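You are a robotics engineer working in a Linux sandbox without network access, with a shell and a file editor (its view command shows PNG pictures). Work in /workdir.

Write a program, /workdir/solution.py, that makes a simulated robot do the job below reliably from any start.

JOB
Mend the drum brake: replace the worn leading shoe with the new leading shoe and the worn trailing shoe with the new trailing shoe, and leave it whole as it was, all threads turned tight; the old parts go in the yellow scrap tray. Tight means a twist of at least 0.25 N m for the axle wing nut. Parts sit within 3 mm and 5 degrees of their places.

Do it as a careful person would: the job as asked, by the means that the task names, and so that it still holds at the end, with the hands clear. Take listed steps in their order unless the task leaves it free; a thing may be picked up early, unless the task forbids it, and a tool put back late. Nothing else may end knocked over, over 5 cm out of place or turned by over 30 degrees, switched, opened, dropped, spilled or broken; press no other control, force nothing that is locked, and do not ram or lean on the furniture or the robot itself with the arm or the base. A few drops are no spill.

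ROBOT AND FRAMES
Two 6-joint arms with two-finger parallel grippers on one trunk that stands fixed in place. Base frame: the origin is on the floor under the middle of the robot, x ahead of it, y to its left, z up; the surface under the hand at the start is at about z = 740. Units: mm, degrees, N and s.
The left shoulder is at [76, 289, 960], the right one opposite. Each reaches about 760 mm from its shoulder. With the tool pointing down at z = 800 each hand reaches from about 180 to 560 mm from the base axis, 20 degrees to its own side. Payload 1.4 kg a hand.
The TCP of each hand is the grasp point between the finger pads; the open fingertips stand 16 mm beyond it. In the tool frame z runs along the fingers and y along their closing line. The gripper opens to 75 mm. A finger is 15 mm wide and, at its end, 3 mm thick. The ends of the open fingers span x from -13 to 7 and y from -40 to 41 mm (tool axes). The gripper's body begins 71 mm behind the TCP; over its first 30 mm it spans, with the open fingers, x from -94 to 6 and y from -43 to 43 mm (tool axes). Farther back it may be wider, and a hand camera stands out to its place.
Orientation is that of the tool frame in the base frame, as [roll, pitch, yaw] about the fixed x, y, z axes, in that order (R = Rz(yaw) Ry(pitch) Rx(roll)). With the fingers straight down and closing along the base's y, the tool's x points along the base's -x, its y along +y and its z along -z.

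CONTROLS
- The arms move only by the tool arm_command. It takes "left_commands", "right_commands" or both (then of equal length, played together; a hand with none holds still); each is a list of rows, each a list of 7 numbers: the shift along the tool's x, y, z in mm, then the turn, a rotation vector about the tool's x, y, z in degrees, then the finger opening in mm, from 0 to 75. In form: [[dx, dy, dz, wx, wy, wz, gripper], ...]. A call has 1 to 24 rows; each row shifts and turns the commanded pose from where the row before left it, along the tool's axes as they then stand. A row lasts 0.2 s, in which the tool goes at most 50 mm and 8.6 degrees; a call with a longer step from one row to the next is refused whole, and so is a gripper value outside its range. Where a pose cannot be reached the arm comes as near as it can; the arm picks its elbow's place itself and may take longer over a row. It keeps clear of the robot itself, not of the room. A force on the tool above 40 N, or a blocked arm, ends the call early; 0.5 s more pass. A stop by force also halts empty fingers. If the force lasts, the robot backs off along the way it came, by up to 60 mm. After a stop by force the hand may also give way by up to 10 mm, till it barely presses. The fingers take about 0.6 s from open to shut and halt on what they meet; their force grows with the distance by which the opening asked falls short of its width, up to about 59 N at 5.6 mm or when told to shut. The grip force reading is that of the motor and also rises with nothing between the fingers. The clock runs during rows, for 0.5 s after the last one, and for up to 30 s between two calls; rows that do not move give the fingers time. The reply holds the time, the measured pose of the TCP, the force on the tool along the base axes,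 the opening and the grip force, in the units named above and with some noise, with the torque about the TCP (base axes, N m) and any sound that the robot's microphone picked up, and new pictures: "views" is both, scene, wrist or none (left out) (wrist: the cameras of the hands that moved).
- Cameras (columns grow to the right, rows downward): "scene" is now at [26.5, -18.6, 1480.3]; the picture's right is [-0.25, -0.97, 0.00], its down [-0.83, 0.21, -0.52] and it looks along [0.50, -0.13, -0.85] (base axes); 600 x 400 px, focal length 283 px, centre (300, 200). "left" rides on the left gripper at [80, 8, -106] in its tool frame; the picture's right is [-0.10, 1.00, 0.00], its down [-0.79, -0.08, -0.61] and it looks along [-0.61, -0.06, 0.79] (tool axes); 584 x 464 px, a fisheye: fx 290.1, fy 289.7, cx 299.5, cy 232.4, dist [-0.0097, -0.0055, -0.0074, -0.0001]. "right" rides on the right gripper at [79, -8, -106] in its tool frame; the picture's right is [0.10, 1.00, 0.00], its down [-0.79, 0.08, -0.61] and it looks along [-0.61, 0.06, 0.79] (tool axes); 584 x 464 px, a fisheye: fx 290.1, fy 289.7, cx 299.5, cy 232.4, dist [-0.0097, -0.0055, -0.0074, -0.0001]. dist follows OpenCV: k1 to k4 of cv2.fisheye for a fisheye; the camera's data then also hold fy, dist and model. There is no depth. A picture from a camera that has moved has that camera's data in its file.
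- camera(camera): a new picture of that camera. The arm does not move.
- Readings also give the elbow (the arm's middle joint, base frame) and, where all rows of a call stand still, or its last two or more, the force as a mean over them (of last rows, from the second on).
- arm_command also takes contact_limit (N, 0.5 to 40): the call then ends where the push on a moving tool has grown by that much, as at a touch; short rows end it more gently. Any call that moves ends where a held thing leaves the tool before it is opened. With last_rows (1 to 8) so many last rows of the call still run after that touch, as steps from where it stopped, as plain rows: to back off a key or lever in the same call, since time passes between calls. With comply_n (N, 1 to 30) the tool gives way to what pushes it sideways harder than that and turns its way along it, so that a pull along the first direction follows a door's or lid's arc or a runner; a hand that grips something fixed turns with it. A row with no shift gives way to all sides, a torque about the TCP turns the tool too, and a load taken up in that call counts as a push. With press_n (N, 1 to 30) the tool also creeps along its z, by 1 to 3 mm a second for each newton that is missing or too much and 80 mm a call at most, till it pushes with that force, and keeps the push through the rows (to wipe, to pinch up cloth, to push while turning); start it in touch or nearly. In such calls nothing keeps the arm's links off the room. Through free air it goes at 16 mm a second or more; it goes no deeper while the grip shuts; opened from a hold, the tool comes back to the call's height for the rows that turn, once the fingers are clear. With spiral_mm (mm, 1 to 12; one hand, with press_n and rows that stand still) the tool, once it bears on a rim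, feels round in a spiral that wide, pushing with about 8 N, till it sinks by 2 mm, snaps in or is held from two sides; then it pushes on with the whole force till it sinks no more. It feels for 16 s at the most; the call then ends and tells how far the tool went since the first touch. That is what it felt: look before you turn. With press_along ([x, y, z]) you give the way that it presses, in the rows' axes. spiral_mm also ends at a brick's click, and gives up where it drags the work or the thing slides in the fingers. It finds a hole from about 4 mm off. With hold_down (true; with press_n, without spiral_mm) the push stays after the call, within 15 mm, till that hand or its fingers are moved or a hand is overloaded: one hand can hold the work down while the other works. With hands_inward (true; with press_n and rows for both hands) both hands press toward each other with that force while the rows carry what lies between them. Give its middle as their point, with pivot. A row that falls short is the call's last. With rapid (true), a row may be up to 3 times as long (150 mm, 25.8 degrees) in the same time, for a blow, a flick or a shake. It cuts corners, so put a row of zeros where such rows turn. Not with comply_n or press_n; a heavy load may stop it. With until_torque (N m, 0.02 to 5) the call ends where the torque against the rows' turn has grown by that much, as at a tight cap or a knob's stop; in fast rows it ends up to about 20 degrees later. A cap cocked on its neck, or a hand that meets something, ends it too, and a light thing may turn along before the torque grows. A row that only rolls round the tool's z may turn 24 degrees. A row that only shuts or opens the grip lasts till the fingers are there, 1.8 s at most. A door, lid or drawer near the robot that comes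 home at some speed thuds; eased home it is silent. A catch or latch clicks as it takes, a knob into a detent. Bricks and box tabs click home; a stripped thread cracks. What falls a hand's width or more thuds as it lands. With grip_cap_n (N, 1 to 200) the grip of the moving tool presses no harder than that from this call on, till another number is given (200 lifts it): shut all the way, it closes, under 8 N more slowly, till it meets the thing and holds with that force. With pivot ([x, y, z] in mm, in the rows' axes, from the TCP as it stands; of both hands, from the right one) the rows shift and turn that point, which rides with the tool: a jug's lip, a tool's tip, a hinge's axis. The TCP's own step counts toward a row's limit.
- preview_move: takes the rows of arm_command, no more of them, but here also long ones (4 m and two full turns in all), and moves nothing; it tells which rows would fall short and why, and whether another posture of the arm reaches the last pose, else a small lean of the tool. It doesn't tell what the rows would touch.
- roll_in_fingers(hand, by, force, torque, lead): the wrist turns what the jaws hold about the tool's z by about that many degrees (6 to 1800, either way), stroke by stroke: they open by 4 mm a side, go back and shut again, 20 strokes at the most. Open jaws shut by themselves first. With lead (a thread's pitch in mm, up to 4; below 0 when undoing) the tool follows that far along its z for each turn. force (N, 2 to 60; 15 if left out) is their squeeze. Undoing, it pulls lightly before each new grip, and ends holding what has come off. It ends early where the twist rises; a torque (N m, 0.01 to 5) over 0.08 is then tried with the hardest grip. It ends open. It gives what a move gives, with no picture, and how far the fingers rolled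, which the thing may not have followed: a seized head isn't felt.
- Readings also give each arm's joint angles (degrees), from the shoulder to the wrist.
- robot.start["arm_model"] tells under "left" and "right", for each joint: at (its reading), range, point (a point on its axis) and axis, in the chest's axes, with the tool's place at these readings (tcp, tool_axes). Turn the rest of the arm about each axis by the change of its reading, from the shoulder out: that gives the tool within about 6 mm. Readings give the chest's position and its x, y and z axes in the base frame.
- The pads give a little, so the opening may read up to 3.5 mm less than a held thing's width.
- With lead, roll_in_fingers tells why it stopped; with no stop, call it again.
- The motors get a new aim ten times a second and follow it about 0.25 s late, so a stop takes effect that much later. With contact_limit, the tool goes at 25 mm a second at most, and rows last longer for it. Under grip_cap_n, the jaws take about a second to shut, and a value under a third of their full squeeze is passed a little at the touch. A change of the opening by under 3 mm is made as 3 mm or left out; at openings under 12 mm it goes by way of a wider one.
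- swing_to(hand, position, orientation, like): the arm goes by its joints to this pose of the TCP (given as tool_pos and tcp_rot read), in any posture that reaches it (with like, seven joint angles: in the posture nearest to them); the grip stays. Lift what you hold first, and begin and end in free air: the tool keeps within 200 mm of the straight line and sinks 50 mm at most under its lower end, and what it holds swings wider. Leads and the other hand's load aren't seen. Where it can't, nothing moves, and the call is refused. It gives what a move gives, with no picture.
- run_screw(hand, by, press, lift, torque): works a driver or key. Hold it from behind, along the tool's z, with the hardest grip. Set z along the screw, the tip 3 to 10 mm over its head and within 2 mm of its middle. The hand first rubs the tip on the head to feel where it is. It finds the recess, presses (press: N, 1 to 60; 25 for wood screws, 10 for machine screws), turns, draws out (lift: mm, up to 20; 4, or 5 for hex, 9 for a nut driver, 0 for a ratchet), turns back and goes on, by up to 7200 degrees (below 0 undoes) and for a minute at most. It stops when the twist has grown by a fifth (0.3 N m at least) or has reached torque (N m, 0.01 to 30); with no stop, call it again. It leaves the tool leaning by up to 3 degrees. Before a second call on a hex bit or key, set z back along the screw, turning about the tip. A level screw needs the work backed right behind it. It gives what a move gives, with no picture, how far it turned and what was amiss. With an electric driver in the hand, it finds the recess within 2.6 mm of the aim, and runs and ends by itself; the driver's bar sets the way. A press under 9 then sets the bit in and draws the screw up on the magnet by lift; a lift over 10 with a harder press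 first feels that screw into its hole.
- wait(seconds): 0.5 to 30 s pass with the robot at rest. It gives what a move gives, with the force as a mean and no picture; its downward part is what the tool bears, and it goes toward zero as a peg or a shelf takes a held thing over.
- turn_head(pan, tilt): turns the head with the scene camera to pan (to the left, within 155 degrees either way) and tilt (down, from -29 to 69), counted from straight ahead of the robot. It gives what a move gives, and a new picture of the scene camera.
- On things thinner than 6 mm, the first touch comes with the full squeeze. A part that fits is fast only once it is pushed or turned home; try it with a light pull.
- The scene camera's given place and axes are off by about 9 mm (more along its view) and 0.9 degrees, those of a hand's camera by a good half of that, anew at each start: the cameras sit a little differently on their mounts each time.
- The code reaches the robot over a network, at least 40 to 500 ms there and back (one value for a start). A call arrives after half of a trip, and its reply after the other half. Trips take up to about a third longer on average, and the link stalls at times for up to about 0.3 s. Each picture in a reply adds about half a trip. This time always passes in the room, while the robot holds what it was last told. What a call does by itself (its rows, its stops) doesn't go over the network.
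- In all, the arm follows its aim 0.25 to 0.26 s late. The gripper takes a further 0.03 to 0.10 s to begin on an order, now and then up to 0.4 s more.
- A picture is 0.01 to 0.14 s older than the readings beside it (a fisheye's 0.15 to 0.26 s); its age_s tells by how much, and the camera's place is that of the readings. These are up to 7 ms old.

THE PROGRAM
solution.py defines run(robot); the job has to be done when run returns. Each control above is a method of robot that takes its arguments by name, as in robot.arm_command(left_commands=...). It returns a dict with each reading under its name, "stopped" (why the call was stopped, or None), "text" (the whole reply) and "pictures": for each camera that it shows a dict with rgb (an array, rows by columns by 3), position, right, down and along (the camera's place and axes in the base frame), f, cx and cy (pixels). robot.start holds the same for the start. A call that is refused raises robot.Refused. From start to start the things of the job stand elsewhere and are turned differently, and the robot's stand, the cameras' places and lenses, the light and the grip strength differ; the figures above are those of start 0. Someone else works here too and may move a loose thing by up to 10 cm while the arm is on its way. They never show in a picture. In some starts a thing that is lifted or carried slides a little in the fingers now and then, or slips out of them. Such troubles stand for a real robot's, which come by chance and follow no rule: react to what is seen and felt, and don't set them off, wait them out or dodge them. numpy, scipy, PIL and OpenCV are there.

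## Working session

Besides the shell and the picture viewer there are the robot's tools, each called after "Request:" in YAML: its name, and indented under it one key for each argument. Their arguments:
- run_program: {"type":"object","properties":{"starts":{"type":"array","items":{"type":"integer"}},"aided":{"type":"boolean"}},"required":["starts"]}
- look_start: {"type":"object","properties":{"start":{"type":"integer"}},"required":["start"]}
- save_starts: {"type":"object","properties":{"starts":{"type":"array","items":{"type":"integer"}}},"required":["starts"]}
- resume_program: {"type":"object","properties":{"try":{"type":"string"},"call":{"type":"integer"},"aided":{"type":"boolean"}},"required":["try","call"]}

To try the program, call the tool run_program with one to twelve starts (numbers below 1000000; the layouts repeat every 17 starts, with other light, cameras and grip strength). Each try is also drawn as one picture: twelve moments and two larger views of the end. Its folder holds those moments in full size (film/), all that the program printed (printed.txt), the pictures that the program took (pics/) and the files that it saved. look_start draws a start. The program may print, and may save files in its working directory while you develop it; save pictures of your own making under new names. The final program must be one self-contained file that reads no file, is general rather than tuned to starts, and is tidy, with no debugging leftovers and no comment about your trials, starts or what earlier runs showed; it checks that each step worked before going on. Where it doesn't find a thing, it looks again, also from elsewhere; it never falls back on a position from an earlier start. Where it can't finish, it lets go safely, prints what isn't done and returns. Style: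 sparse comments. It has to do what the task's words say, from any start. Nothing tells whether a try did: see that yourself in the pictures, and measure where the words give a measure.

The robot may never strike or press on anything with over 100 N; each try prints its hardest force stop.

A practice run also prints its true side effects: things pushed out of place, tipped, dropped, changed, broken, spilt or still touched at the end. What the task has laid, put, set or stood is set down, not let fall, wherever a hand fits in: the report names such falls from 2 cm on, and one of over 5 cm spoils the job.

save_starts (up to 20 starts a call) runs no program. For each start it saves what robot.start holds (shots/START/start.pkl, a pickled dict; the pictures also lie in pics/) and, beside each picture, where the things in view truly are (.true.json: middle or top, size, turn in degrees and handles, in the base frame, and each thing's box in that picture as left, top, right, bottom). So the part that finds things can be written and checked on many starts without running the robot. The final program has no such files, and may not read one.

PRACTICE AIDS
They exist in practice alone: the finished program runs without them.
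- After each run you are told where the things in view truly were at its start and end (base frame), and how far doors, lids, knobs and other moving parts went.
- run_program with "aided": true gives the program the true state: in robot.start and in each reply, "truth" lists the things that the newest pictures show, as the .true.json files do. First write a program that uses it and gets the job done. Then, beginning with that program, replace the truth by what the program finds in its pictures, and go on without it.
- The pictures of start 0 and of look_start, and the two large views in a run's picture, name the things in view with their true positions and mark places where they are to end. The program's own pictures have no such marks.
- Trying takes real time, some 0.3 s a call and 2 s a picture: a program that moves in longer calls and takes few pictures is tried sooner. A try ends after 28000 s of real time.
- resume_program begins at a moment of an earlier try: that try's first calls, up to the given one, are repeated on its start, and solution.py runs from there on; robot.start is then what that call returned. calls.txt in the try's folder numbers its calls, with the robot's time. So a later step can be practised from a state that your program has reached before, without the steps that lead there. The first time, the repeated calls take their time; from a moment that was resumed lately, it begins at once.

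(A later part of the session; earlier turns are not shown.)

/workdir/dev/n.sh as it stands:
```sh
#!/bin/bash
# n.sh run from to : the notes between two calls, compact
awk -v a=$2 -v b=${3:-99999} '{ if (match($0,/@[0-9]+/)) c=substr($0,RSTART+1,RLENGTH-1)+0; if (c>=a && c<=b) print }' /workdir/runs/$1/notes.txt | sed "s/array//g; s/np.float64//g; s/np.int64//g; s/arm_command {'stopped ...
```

```bash
cd /workdir; r=$(ls runs | tail -1); W=200 dev/n.sh $r 0 | grep -v " see brake\| meas \|truth" | head -70
```

```text
 fits [(0.73, 0.65, [472, 198, 774.], 90), (0.54, 0.45, [512, -63, 765.], 2), (0.48, 0.39, [488, 248, 733.], 35)] @342
 fits [(0.64, 0.59, [468, 195, 771.], 88), (0.47, 0.3, [495, 214, 756.], 178), (0.51, 0.28, [450, 219, 751.], 175), (0.34, 0.24, [508, 222, 772.], 88), (0.33, 0.24, [511, 202, 772.], 90)] @346
 1 l see new leading shoe sup 0.68 d [-2.3 5.4 1.2 1.2 0.1 0.3] at [473.5 194.5 20.4] [27.5 114. -122.3] @346
 seat [0.4 -0.2 44.5 0.2 -0.4 0.4] @349
STEP 5 fit the new leading shoe @349 t 702
 stray 41 6 87 3 -6 30.3 to 20 @350
 4 l see new leading shoe sup 0.63 d [5.1 -0.2 -0. -0. 0.6 0. ] at [473.5 194.3 19.4] [28.3 113.9 -122.1] @354
 5 l MISS new leading shoe sup 0.55 d [-1.4 0.6 -0.1 -0. 0. -0.3] at [473.5 194.3 19.4] [28.3 113.9 -122.1] @357
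 fits [(0.68, 0.66, [475, 196, 775.], 89), (0.56, 0.42, [496, 224, 754.], 2), (0.34, 0.26, [445, 216, 759.], 90), (0.3, 0.25, [459, 2, 769.], 90), (0.34, 0.33, [332, 14, 768.], 94)] @360
 fits [(0.71, 0.67, [475, 196, 776.], 90), (0.46, 0.28, [498, 215, 759.], 176), (0.52, 0.3, [460, 221, 731.], 15), (0.37, 0.3, [520, 225, 762.], 91), (0.33, 0.22, [452, 204, 753.], 179)] @364
 6 l see new leading shoe sup 0.71 d [-0.4 1.4 0.2 0.1 0.1 -0.2] at [475.9 196.5 10.4] [-8.2 -126.3 126.2] @364
 MISHAP the new leading shoe was not where it had been @364
 seat [0.5 -0.3 44.3 0.2 -0.5 0.4] @370
 stray 37 6 90 21 -5 30.3 to 20 @371
 9 l see new leading shoe sup 0.71 d [3.8 -1.2 -0.6 -0.2 0.5 -0.9] at [471.8 196.1 10. ] [-7.7 -125.8 125.5] @374
 10 l see new leading shoe sup 0.65 d [1. 2.9 0.4 -0.2 0. 0.2] at [471.6 195.9 9.6] [-7.5 -125.8 125.4] @378
 11 l held new leading shoe sup 0.86 d [0.4 1.3 0.9 0.5 0.5 -0.8] at [470.1 195.1 34.1] [-7. -124.6 125.2] @388
 MISHAP the new leading shoe did not lie right @388
 12 l held new leading shoe sup 0.84 d [-0.1 0.3 0.1 0. 0.1 -0.1] at [470.3 195. 33.9] [-7. -124.4 125.1] @390
 place 20 [472.2 137.6 767.5] 70 95 @390
 13 l held new leading shoe sup 0.88 d [-3.4 -3.1 -0.1 0.2 -0.3 4.6] at [494. 131.9 39.6] [-18.3 12.5 -100.2] @395
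 !! call 399 arm_command {'left hand out of reach, approached as far as the arm can': 'row 7 (row 7: joint 4 at its end (1 is at the shoulder); short by 5.0 mm and 1.0 degrees)'}
 MISHAP the left hand is held up @399
 seat [0.7 -0.4 44.1 -0.1 -0.4 0.4] @406
 stray 77 6 20 8 25 20.3 to 0 @407
 16 l MISS new leading shoe sup 0.53 d [-5.4 3.1 -1.6 6. 1.9 -1.9] at [496. 129.9 19.1] [-19. 12.6 -104.6] @411
 fits [(0.96, 0.89, [480, 139, 757.], 180), (0.56, 0.47, [506, -67, 766.], 177), (0.4, 0.36, [501, 245, 756.], 89), (0.36, 0.35, [469, -38, 775.], 97), (0.28, 0.18, [522, -12, 771.], 91)] @414
 fits [(0.96, 0.91, [481, 140, 757.], 180), (0.31, 0.19, [449, 137, 774.], 90), (0.37, 0.12, [500, 108, 755.], 179), (0.3, 0.21, [514, 131, 752.], 3)] @418
 17 l see new leading shoe sup 0.97 d [-0.1 0.5 1.1 -0. -0. 0. ] at [506.2 133.8 18.1] [142.6 109.5 -0.7] @418
 MISHAP the new leading shoe was not where it had been @418
 seat [0.5 -0.3 44.4 -0.2 -0.4 0.5] @424
 stray 112 6 180 45 -130 20.3 to 90 @425
 20 l see new leading shoe sup 0.88 d [-0.4 -0.3 -2.4 0.2 0.1 0.1] at [505.3 132.8 17.9] [142.9 109.3 -0.8] @429
 21 l see new leading shoe sup 0.89 d [-0.5 0.6 0.7 0.2 0.2 -0. ] at [505.3 132.8 17.8] [142.8 109.3 -0.9] @432
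 22 l held new leading shoe sup 0.61 d [-3.6 -0.7 -0.4 3.5 -5.1 -0.2] at [503.1 130.6 44.4] [145.5 104.8 -1.3] @438
 MISHAP the new leading shoe did not lie right @438
 23 l held new leading shoe sup 0.84 d [0.1 0. 0.3 0.2 0.3 3.2] at [503.1 130.8 44.1] [148.6 100.8 -1.1] @440
 place 90 [323.5 140.2 765.4] 77 -61 @440
 !! call 441 row 4 (left hand): the held thing left the tool
 MISHAP stopped in row 4 (left hand): the held thing left the tool
 fits [(0.96, 0.89, [482, 152, 755.], 179), (0.32, 0.32, [536, -45, 752.], 92), (0.63, 0.08, [399, 206, 764.], 84), (0.35, 0.3, [468, -66, 749.], 175), (0.36, 0.2, [499, 244, 763.], 92)] @447
 fits [(0.94, 0.88, [483, 151, 755.], 179), (0.35, 0.33, [503, 194, 760.], 87), (0.29, 0.23, [480, 187, 757.], 2), (0.33, 0.24, [514, 133, 756.], 4), (0.22, 0.17, [460, 130, 751.], 177)] @451
 24 l see new leading shoe sup 0.94 d [0.2 1.4 3.1 0. 0. -0. ] at [505.1 137.7 18.3] [-156.6 -87.8 -1.2] @451
 seat [0.6 -0.3 44.1 0.4 -0.8 0.8] @454
 stray 111 6 179 41 -147 20.3 to 90 @455
 27 l see new leading shoe sup 0.84 d [-0.5 0.1 -0.5 -0. -0.1 0.3] at [505.3 136.8 17.9] [-156.9 -87.5 -1.1] @461
 28 l see new leading shoe sup 0.84 d [0.5 0.2 0.7 0.2 -0.3 0.2] at [505.4 136.9 17.8] [-156.9 -87.4 -1. ] @464
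 29 l held new leading shoe sup 0.89 d [-2.2 1.3 -0.4 0.9 -0.5 3.9] at [505.3 134. 43.3] [-159.2 -81.5 0.3] @474
 MISHAP the new leading shoe did not lie right @474
 30 l held new leading shoe sup 0.86 d [0.1 0.1 0. 0. -1.1 0.3] at [505.5 134. 43.2] [-159.8 -81.4 1.8] @476
 place 90 [323.5 140.2 765.4] 76 -59 @476
 31 l held new leading shoe sup 0.76 d [1. 0.3 -1.9 -3.5 5.7 -1.3] at [321. 141.7 18.2] [-25.6 118.9 -112.2] @481
 !! call 485 arm_command {'the left forearm leant on something, up to 6 N': ''}
 !! call 486 wait {'the left forearm leant on something, up to 4 N': ''}
 32 l see new leading shoe sup 0.68 d [4.6 -1.2 0.7 0.4 -1.7 -4.6] at [321.8 139. -1. ] [-33.7 110. -112.8] @487
 seat [0.4 -0.3 44.3 0.3 -0.5 0.4] @491
 stray 65 6 90 31 30 30.3 to 16 @492
 35 l see new leading shoe sup 0.69 d [2.5 -1.8 0. -0.1 -0.8 -0.5] at [321.2 138.9 -0.8] [-34.8 109.7 -112.4] @496
 36 l see new leading shoe sup 0.71 d [2.5 0.4 0.6 0. 0.4 -0.3] at [321.2 138.9 -0.7] [-34.9 109.7 -112.7] @499
 37 l held new leading shoe sup 0.70 d [-2.4 -2. 0.2 -1.3 0.8 4.3] at [322.5 139.6 27.7] [-30.3 111.5 -109.5] @507
 MISHAP the new leading shoe did not lie right @507
 38 l held new leading shoe sup 0.73 d [-0.1 -0.1 0.2 0.1 0.3 0.2] at [322.7 139.4 27.9] [-29.8 111.6 -109.6] @509
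 place 20 [323. 140. 759.9] 71 19 @509
 39 l held new leading shoe sup 0.85 d [0.2 -0.2 0.9 1.2 -0. -0. ] at [316.4 115. 32.5] [10.8 -25.3 161.7] @514
 fits [(0.91, 0.89, [318, 146, 745.], 1), (0.35, 0.35, [309, 11, 759.], 83), (0.26, 0.18, [486, 4, 776.], 86)] @522
 fits [(0.88, 0.83, [318, 146, 746.], 1), (0.28, 0.22, [335, 173, 772.], 89), (0.24, 0.22, [358, 148, 746.], 176)] @526
 40 l see new leading shoe sup 0.87 d [-1.3 0.4 -3. 0. -0.1 -0. ] at [309.5 121.4 9. ] [-0.2 0.8 162.4] @526
 seat [0.3 -0.3 44.5 -0.1 -0.4 0.4] @529
 stray 77 6 0 0 -18 20.3 to 0 @530
 43 l see new leading shoe sup 0.91 d [1.5 0. -0.7 0.2 -0.2 -0.2] at [307.7 120.3 8.6] [0.1 0.9 162.2] @534
```

```bash
cd /workdir && ls && ls dev && cat dev/n.sh && dev/n.sh 044_start326 530 | tail -60
```

```text
dev
pics
runs
shots
solution.py
src
start0
all.py
b2.sh
bench.py
build.sh
calls.py
debug.py
ed.py
f1.py
f2.py
final_038.py
fit0.py
flip.py
geo.py
id3.py
ident.py
ident2.py
keep
kin.py
last.txt
layouts.py
lg.py
lib0.py
lint.py
m_drum.py
m_drum2.py
m_fing.py
m_fing2.py
m_in.py
m_new.py
m_nut.py
m_nut2.py
mont.py
n.sh
nuterr.py
nutfit.py
nutfit2.py
one.py
pics.py
plan_test.py
reach.py
rec.py
resume.txt
rp.py
sharp.py
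sheet.py
src_022
src_027
src_030
src_031
src_032
src_034
src_035
src_037
src_038
src_040
src_old
sum.sh
t1.py
t2.py
t3.py
t4.py
v1.py
x1.py
x10.py
x11.py
x12.py
x13.py
x2.py
x3.py
x4.py
x5.py
x6.py
x7.py
x8.py
x9.py
#!/bin/bash
# n.sh run from to : the notes between two calls, compact
awk -v a=$2 -v b=${3:-99999} '{ if (match($0,/@[0-9]+/)) c=substr($0,RSTART+1,RLENGTH-1)+0; if (c>=a && c<=b) print }' /workdir/runs/$1/notes.txt | sed "s/array//g; s/np.float64//g; s/np.int64//g; s/arm_command {'stopped': 'stopped in//; s/; the commanded pose.*//; s/  */ /g; s/\[ /[/g; s/(\[/[/g; s/\])/]/g; s/\.,/,/g; s/ sh [0-9.]*//" | grep -v "^ turn \|^ lean\|^ width\|^ search" | cut -c1-${W:-200}
 stray 77 6 0 0 -18 20.3 to 0 @530
 43 l see new leading shoe sup 0.91 d [1.5 0. -0.7 0.2 -0.2 -0.2] at [307.7 120.3 8.6] [0.1 0.9 162.2] @534
 44 l see new leading shoe sup 0.92 d [-0.3 1.1 0.3 -0.4 -0. 0.1] at [307.7 120.1 8.6] [0.1 0.8 162.2] @539
 45 l held new leading shoe sup 0.90 d [-0.7 -0.1 1.1 0.8 -0.6 0.2] at [308.3 120.5 37.2] [1.3 1.7 162.4] @549
 MISHAP the new leading shoe did not lie right @549
 46 l held new leading shoe sup 0.91 d [0. -0.1 0.3 -0.1 0.1 0.1] at [308.4 120.5 37.4] [1.1 1.6 162.5] @551
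 place 0 [322.7 139.4 748.8] 1 -152 @551
 47 l held new leading shoe sup 0.88 d [0.1 -0. 0.5 1. -0.3 0. ] at [311.1 162.4 29.6] [0.8 -0.1 28.6] @556
 48 l see new leading shoe sup 0.88 d [0. 0.6 0.7 0.9 0.5 -0.1] at [310.4 163. 8.9] [0.6 0.6 28.6] @562
 49 l see brake sup 0.85 d [2.7 2.2 -0.2 -0.1 -0.1 0.4] at [501.1 -77.8 -0.2] [0.1 -0. -1. ] @565
 50 l meas worn trailing shoe sup 0.88 d [0.7 -0.4 -1. 0.2 -0.9 0.6] @565
 seat [0.7 -0.4 44. 0.2 -0.9 0.6] @565
 stray 114 6 1 1 28 20.3 to 0 @566
 51 l see new leading shoe sup 0.88 d [-1.5 -0. -0.4 0.2 -0. 0.1] at [309.3 161.9 8.9] [0.9 0.5 28.4] @569
 52 l see new leading shoe sup 0.86 d [0.3 -0.9 -0.4 -0.1 -0.4 -0.2] at [309.3 161.8 8.8] [0.7 0.2 28.3] @572
 53 l held new leading shoe sup 0.89 d [1.3 0.3 0.4 -0.1 -0.1 -0.8] at [310. 161.5 36.4] [0.5 0.1 27.4] @578
 MISHAP the new leading shoe did not lie right @578
 54 l held new leading shoe sup 0.89 d [-0. 0. 0. 0.2 0.1 -0. ] at [310.1 161.6 36.4] [0.7 0.2 27.4] @580
 place 0 [322.4 139.9 748.8] 0 -30 @580
 55 l held new leading shoe sup 0.91 d [-0.2 0.1 0.8 0.9 -0. 0.1] at [336.7 161.2 31.1] [0.8 -0.2 -31.1] @584
 56 l see new leading shoe sup 0.89 d [0.4 -0.3 0.7 0.4 -0.1 0.2] at [336.6 161.9 8.9] [0.3 -0.1 -31.1] @590
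 57 l see brake sup 0.86 d [-1.3 -0.5 0.1 -0.1 0.1 -0.3] at [501.1 -77.9 -0.2] [0.1 -0. -1.1] @593
 58 l meas worn trailing shoe sup 0.90 d [0.6 -0.3 -0.9 0.3 -0.6 0.6] @593
 seat [0.6 -0.3 44.1 0.3 -0.6 0.6] @593
 59 l see new leading shoe sup 0.89 d [1. -0.3 -0.7 -0.4 0.2 0.1] at [337.2 162.1 8.9] [0.2 -0. -30.9] @598
 60 l see new leading shoe sup 0.88 d [-0.1 -0.9 0.1 0. 0.1 -0. ] at [337.1 162. 8.8] [0.1 0. -30.9] @602
 61 l held new leading shoe sup 0.84 d [1.4 -0.4 0.2 0.3 -0.4 -0.1] at [337.5 160.6 36. ] [0.2 -0.3 -31.3] @608
 slide [-1.9 0.4 -2.1 0.1 -0.1 0.1] @608
 62 l held new leading shoe sup 0.86 d [-0.2 0.2 0.2 0.2 0.1 0.2] at [502.9 -82.4 164.4] [-5.3 -5. 0.7] @611
 63 l see brake sup 0.85 d [1.5 1.5 1.7 0.2 -0.2 0.2] at [501.1 -77.8 -0.2] [0.1 -0. -1.1] @611
 64 l held new leading shoe sup 0.86 d [-0. -0. 0.2 0.2 -0.1 -0.2] at [501. -79.8 79.5] [-0.5 -1. 0.7] @618
 65 l see brake sup 0.83 d [-0.1 1.2 0.6 0.1 -0.1 0. ] at [501.1 -77.8 -0.2] [0.1 -0. -1.1] @618
 slide [-2.1 0.4 -1.9 0.5 -0.4 -0.1] @618
 66 l held new leading shoe sup 0.83 d [0.6 -0.2 0.5 0.4 -0.6 -0.4] at [501.7 -79.2 69.5] [0.5 -0.7 0.3] @627
 67 l see brake sup 0.85 d [0.4 -0.3 0.2 -0.1 0. -0.1] at [501.1 -77.8 -0.2] [0.1 -0. -1.1] @627
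 height [-0.7 0.5 6.6] 0.62 @632
 height [-0.7 0.5 6.6] 0.62 @632
 height [-0.7 0.5 6.6] 0.62 @632
 68 l held new leading shoe sup 0.85 d [-0.1 0.2 0.3 0.1 -0.5 0.1] at [500.2 -78.8 44.7] [0.4 -0.3 0.8] @636
 69 l see brake sup 0.79 d [-0.5 0.3 -1.1 -0. -0. -0.1] at [501.1 -77.8 -0.2] [0.1 -0. -1.1] @636
 height [-0.1 -0. 1.1] 0.37 @636
 70 l see brake sup 0.82 d [0. -0.4 0.8 -0.2 0.1 -0. ] at [501.1 -77.8 -0.2] [0.2 -0. -1.1] @642
 71 l meas new leading shoe sup 0.88 d [0.3 -0. 0.1 0.1 -0.2 -0.2] @642
 seat [0.3 -0. 45.1 0.1 -0.2 -0.2] @642
 truth brake back plate [506.0, -80.0, 798.0] yaw -91.0 tilt 0 [740.0, 856.0]
 truth new leading shoe [507.0, -112.0, 904.0] yaw -89.0 tilt 7 [889.0, 919.0]
 truth new trailing shoe [478.0, 228.0, 758.0] yaw 88.0 tilt 180 [749.0, 767.0]
 truth brake drum [325.0, -54.0, 770.0] yaw -73.0 tilt 0 [740.0, 800.0]
 truth axle wing nut [269.0, 52.0, 752.0] yaw 59.0 tilt 0 [740.0, 764.0]
 truth brake parts board [549.0, 240.0, 749.0] yaw -91.0 tilt 0 [740.0, 759.0]
 truth yellow scrap tray [436.0, -314.0, 757.0] yaw -104.0 tilt 0 [740.0, 775.0]
 truth drum brake leaflet [827.0, -51.0, 873.0] yaw -91.0 tilt 0 [740.0, 1005.0]
 truth worn trailing shoe [505.0, -54.0, 785.0] yaw 89.0 tilt 180 [776.0, 794.0]
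```

```bash
cd /workdir && wc -l src/* && cat src/p4_robot*
```

```text
  179 src/p0_geom.py
  157 src/p1_shape.py
  140 src/p2_models.py
  238 src/p3_vision.py
  290 src/p4_robot.py
  741 src/p5_task.py
 1745 total
# ---------------------------------------------------------------- what is known of arms and things

class Belief:
    """Kalman filter over the arms' errors and the places of the things on the table."""

    def __init__(self):
        self.x, self.P = np.zeros(0), np.zeros((0, 0))

    def add(self, sigma):
        index = len(self.x) + np.arange(len(sigma))
        self.x = np.r_[self.x, np.zeros(len(sigma))]
        self.P = np.pad(self.P, (0, len(sigma)))
        self.loosen(index, sigma)
        return index

    def loosen(self, index, sigma):
        self.P[index, index] += np.square(sigma)

    def slope(self, predict, index):
        M, J = predict(), np.zeros((6, len(self.x)))
        for i in index:
            self.x[i] += 0.01
            J[:, i] = between(M, predict()) / 0.01
            self.x[i] -= 0.01
        return J

    def update(self, predict, J, fit):
        S = J @ self.P @ J.T
        gain = self.P @ J.T @ np.linalg.inv(S)
        for _ in range(4):
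            self.x += gain @ between(predict(), fit.pose)
        self.P -= gain @ (S - np.linalg.inv(np.linalg.inv(S) + fit.info)) @ gain.T


class Thing:
    """Lies on the table, or sits in a host, where it belongs within some play of its home."""

    rests = (np.eye(4),)  # the ways it can lie, the better ones first
    right = 1  # how many of them will do
    props = ()  # ways in which it can lean on something
    period = 360  # the turn after which it looks the same
    tan = False  # whether part of it has the colour of the board
    twin = None  # a pose in which it looks nearly the same
    play = ()  # across, in height, in tilt and in turn
    holds = ()  # the pinches that can move it
    topple = 30  # the most tilt from which it falls back into its right rest
    weight, squeeze = 0.0, 200
    slide = 6  # how far from the intended grasp it may be held
    sure = SURE  # the part of its edges that will do where it is expected

    def __init__(self, belief, name, shape, radius, height=0.0, **traits):
        self.belief, self.name, self.shape, self.radius = belief, name, shape, radius
        vars(self).update(traits)
        self.home = self.seat = pose([0, 0, height])
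        self.index = belief.add(np.zeros(6))
        self.origin = self.host = self.spot = None
        self.stray, self.tried = False, []

    def put(self, T, across, height=0.5, tilt=0.2, turn=3.0):
        self.origin, self.host = T, None
        self.belief.x[self.index] = 0
        self.belief.P[self.index] = self.belief.P[:, self.index] = 0
        self.belief.loosen(self.index, [across, across, height, tilt, tilt, turn])

    @property
    def pose(self):
        if self.host:
            return self.host.pose @ self.seat
        error = self.belief.x[self.index]
        return pose(self.origin[:3, 3] + error[:3], rot(*error[3:]) @ self.origin[:3, :3])

    def least_turned(self, T):
        """Of the poses in which it looks as at T, the one nearest to the last known."""
        turn = yaw_of(inv(self.pose) @ T)
        return T @ pose(R=rot(z=wrap(turn, self.period) - turn))

    @property
    def middle(self):
        return self.shape.middle(self.pose)

    @property
    def misfit(self):
        """How far it sits from its home, in units of its play."""
        return max(norm(off) / play for off, play in zip(np.split(between(self.home, self.seat), [2, 3, 5]), self.play))

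    @property
    def seated(self):
        return bool(self.host) and self.misfit < 1


class Hand:
    def __init__(self, robot, side, belief):
        self.robot, self.side, self.belief = robot, side, belief
        self.sign = 1 if side == 'left' else -1
        self.base = np.array([60, 300 * self.sign, 0]) + robot.start['chest position']
        self.index = belief.add([0.8, 1.3, 1.5, 2.5, 2, 2.5, 3, 3, 3, 0.5, 0.5, 0.5])
        self.reading = None
        self.note(robot.start)
        self.grip = self.opening = 75
        self.aim, self.trim = self.angles, np.zeros(6)
        self.load, self.held, self.in_hand = 0.0, None, None
        self.picture = Picture(robot.start['pictures'][side])
        self.mount = inv(self.reading) @ self.picture.place

    def note(self, reply):
        R = Rotation.from_euler('xyz', reply[self.side + '_tcp_rot'], degrees=True).as_matrix()
        T = pose(reply[self.side + '_tool_pos'], R)
        if self.reading is not None:
            way = between(self.reading, T)
            far = norm(way[:3]) + 2 * norm(way[3:])
            self.belief.loosen(self.index[6:], np.sqrt(0.1 + far / 100) * np.array([1, 1, 1, 0.2, 0.2, 0.2]))
        self.reading = T
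        self.angles = arm_angles(self.base, T)[0]
        self.width = reply[self.side + '_gripper_width']
        self.twist = reply[self.side + '_moment'][2]
        return reply

    def true_pose(self, angles):
        e = self.belief.x[self.index]
        return shifted(arm_pose(self.base, angles + e[:6]), e[6:9]) @ pose(R=rot(*e[9:]))

    @property
    def pose(self):
        return self.true_pose(self.angles) @ inv(arm_pose(self.base, self.angles)) @ self.reading

    def reading_for(self, T):
        guess = T
        for _ in range(4):
            angles = arm_angles(self.base, guess)[0]
            guess = T @ inv(self.true_pose(angles)) @ arm_pose(self.base, angles)
        return guess

    def slack(self, T):
        return arm_slack(self.base, self.reading_for(T))

    def eased(self, T, margin=5):
        """T, leant toward the shoulder just enough to be within reach."""
        axis = np.r_[polar(1, bearing(T[:3, 3] - self.base) - 90), 0]
        for tilt in range(45):
            leant = turned(T, rot(*axis * tilt), T[:3, 3])
            if self.slack(leant) >= margin:
                return leant
        return T

    def angles_for(self, T):
        return arm_angles(self.base, self.reading_for(T))[0]

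    def viewpoint(self, point, distance):
        """A pose from which the camera sees a point clear of the fingers."""
        ray = apply(self.mount, [0, *polar(distance, 110)])
        views = [tool(point, bearing(point - self.base), lean) @ pose(-ray) for lean in range(6, 40, 2)]
        return max(views, key=lambda T: min(self.slack(T), 5))

    def drive(self, aims, **options):
        """Command joint angles in turn; tells whether a stop on torque came first."""
        poses = [arm_pose(self.base, self.aim)]
        for q in aims:
            poses += stages(poses[-1], arm_pose(self.base, q), *((140, 25) if options.get('rapid') else (45, 8.2)))
        rows = [[*map(float, between(A, B)), float(self.grip)] for A, B in zip(poses, poses[1:])]
        self.aim = aims[-1]
        for i in range(0, len(rows), 24):
            reply = self.note(self.robot.arm_command(**{self.side + '_commands': rows[i:i + 24]}, **options))
            why = reply['stopped']
            if why or any('out of reach' in key for key in reply):
                self.aim, self.trim = self.angles, np.zeros(6)
                if why and not ('until_torque' in options and 'torque' in why):
                    raise Mishap(why)
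                return bool(why)
        return False

    def follow(self, path, step=30.0, turn=7.5, push=(0, 0, 0), **options):
        """Go through true poses in straight legs, aiming ahead by what friction, load and push take."""
        poses = [self.pose]
        for goal in path:
            poses += stages(poses[-1], goal, step, turn)
        qs = np.array([self.angles] + [self.angles_for(T) for T in poses[1:]])
        force = np.add(push, [0, 0, self.load])
        aims = [q + self.trim + arm_yield(self.base, q, force, np.zeros(3)) for q in qs[1:]]
        lead = np.clip(25 * np.diff(qs, axis=0), -0.7 * DRAG, 0.7 * DRAG)
        quiver = aims[-1] + np.outer([1, -1, 0], [0.02, 0, 0, 0, 0, 0])
        return self.drive([*(aims + lead), *quiver], **options)

    def go(self, *path, within=None, leeway=20, **options):
        self.follow(path, **options)
        for _ in range(6 if within else 0):
            if norm(between(self.pose, path[-1]) * [1, 1, 0.5, 0.5, 0.5, 0.5]) < within:
                break
            trim = self.trim + 0.35 * (self.angles_for(path[-1]) - self.angles)
            shift = between(arm_pose(self.base, self.angles), arm_pose(self.base, self.angles + trim))[:3]
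            self.trim = trim / max(1, abs(trim).max() / 3, norm(shift) / 12)
            self.follow(path[-1:], **options)
        if norm(between(self.pose, path[-1])[:3]) > leeway:
            self.trim = np.zeros(6)
            raise Blocked('the %s hand is held up' % self.side)

    def travel(self, goal):
        """Rise above everything on the table, and cross to a goal or to the place over it."""
        def aloft(T):
            low = apply(T, hand_points(0))[:, 2].min()
            if self.held:
                low = min(low - 0.55 * self.held.radius, self.held.shape.bottom(T @ self.in_hand) + 10)
            return raised(T, max(0, TABLE + 139 - low))

        here = self.pose
        top, over = aloft(here), aloft(goal)
        ends = self.eased(top), self.eased(over)
        line = stages(*ends, 40, 7.5)
        joints = np.linspace(*map(self.angles_for, ends), len(line) + 1)[1:]
        way = stages(here, top, 30, 7.5) + [pose(T[:3, 3], self.true_pose(q)[:3, :3]) for T, q in zip(line, joints)]
        self.aim, self.trim = self.aim - self.trim, np.zeros(6)
        self.go(*[self.eased(T) for T in way], step=45, leeway=40)
        drift = self.angles + arm_yield(self.base, self.angles, [0, 0, self.load], np.zeros(3)) - self.aim
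        self.aim = self.aim + drift - 0.8 * np.clip(drift, -DRAG, DRAG)

    def withdraw(self):
        self.travel(tool([320, 335 * self.sign, 1010], 0, 10))

    def set_grip(self, opening, force=None):
        self.grip = opening
        self.drive([self.aim], **({} if force is None else {'grip_cap_n': force}))
        return self.width

    def snap(self, pause=0.5):
        self.note(self.robot.wait(seconds=pause))
        self.picture = Picture(self.robot.camera(camera=self.side)['pictures'][self.side])
        return self.picture

    def calibrate(self, pics):
        """Find how the camera sits on its mount from the outline of the open fingers."""
        shape, prior = finger_shape(self.width), inv(self.mount)
        shape.solids = []
        P, _, _, n = pics[0].edges(shape, prior)
        axis = np.arange(-13, 13.1, 1.3)
        shifts = np.stack(np.meshgrid(axis, axis, axis), -1).reshape(-1, 1, 3)
        uv = pics[0].project(apply(prior, P + shifts))
        score = 0
        for pic in pics:
            light = cv2.GaussianBlur(pic.channels[..., 0], (0, 0), 1.2)
            score = score + np.clip(pic.sample(light, uv - n) - pic.sample(light, uv + n), -2, 8).sum(1)
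        fit = Fit(pics, shape, prior @ pose(shifts[score.argmax(), 0]), prior, np.diag([16, 16, 16, 0.05, 0.05, 0.05]),
                  reaches=(3, 3, 2, 2))
        self.mount = inv(fit.pose)
        return fit.support

    @property
    def camera(self):
        return self.pose @ self.mount

    def blockers(self, *things):
        """What may hide things from the camera: the fingers, what they hold, and the things given."""
        others = [(finger_shape(self.width), inv(self.mount))]
        others += [(self.held.shape, inv(self.mount) @ self.in_hand)] if self.held else []
        return others + [(thing.shape, inv(self.camera) @ thing.pose) for thing in things]

    def locate(self, thing, hiding=(), shape=None):
        """Fit a resting thing near its expected place in the last picture, and learn from it."""
        def predict():
            return inv(self.camera) @ thing.pose

        pic, shape, others = self.picture, shape or thing.shape, self.blockers(*hiding)
        prior, J = predict(), self.belief.slope(predict, np.r_[self.index, thing.index])
        spread = J @ self.belief.P @ J.T
        radius = np.clip(2 * np.sqrt(np.trace(spread[:3, :3])) * pic.f[0] / norm(prior[:3, 3]), 8, 60)
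        count = min(int(np.sqrt(spread[5, 5]) / 2), 4)
        tries = variants(prior, range(-4 * count, 4 * count + 1, 4), (0.94, 0.97, 1, 1.03, 1.06) if radius > 20 else (1,))
        fit = best_fit(pic, shape, prior, spread, others, radius, tries)
        if fit.support < 0.75:
            freer = best_fit(pic, shape, prior, spread + np.diag([36, 36, 36, 0, 0, 0]), others, radius + 8, tries)
            if freer.support > max(fit.support + 0.06, SURE):
                self.belief.loosen(self.index[6:9], [6, 6, 6])
                fit = freer
        note(fit)
        if fit.support > thing.sure:
            self.belief.update(predict, J, fit)
        return fit.support > thing.sure

    def inspect(self, others=()):
        """Fit the held thing in the last picture; tells whether it is still there."""
        pic, eye, shape, others = self.picture, inv(self.mount), self.held.shape, self.blockers()[:1] + list(others)
        prior = eye @ self.in_hand
        fit = best_fit(pic, shape, prior, np.diag([4, 4, 4, 25, 25, 25]), others, 10, [prior])
        if fit.support < 0.65:
            swung = [eye @ turned(self.in_hand, rot(y=a), [0, 0, 10]) for a in range(-40, 41, 4)]
            slid = best_fit(pic, shape, prior, np.diag([64, 64, 64, 400, 400, 400]), others, 24, swung)
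            fit = slid if slid.support > max(fit.support + 0.1, 0.55) else fit
        if fit.support > 0.45:
            self.in_hand = self.mount @ fit.pose
        return fit.support > 0.45
```

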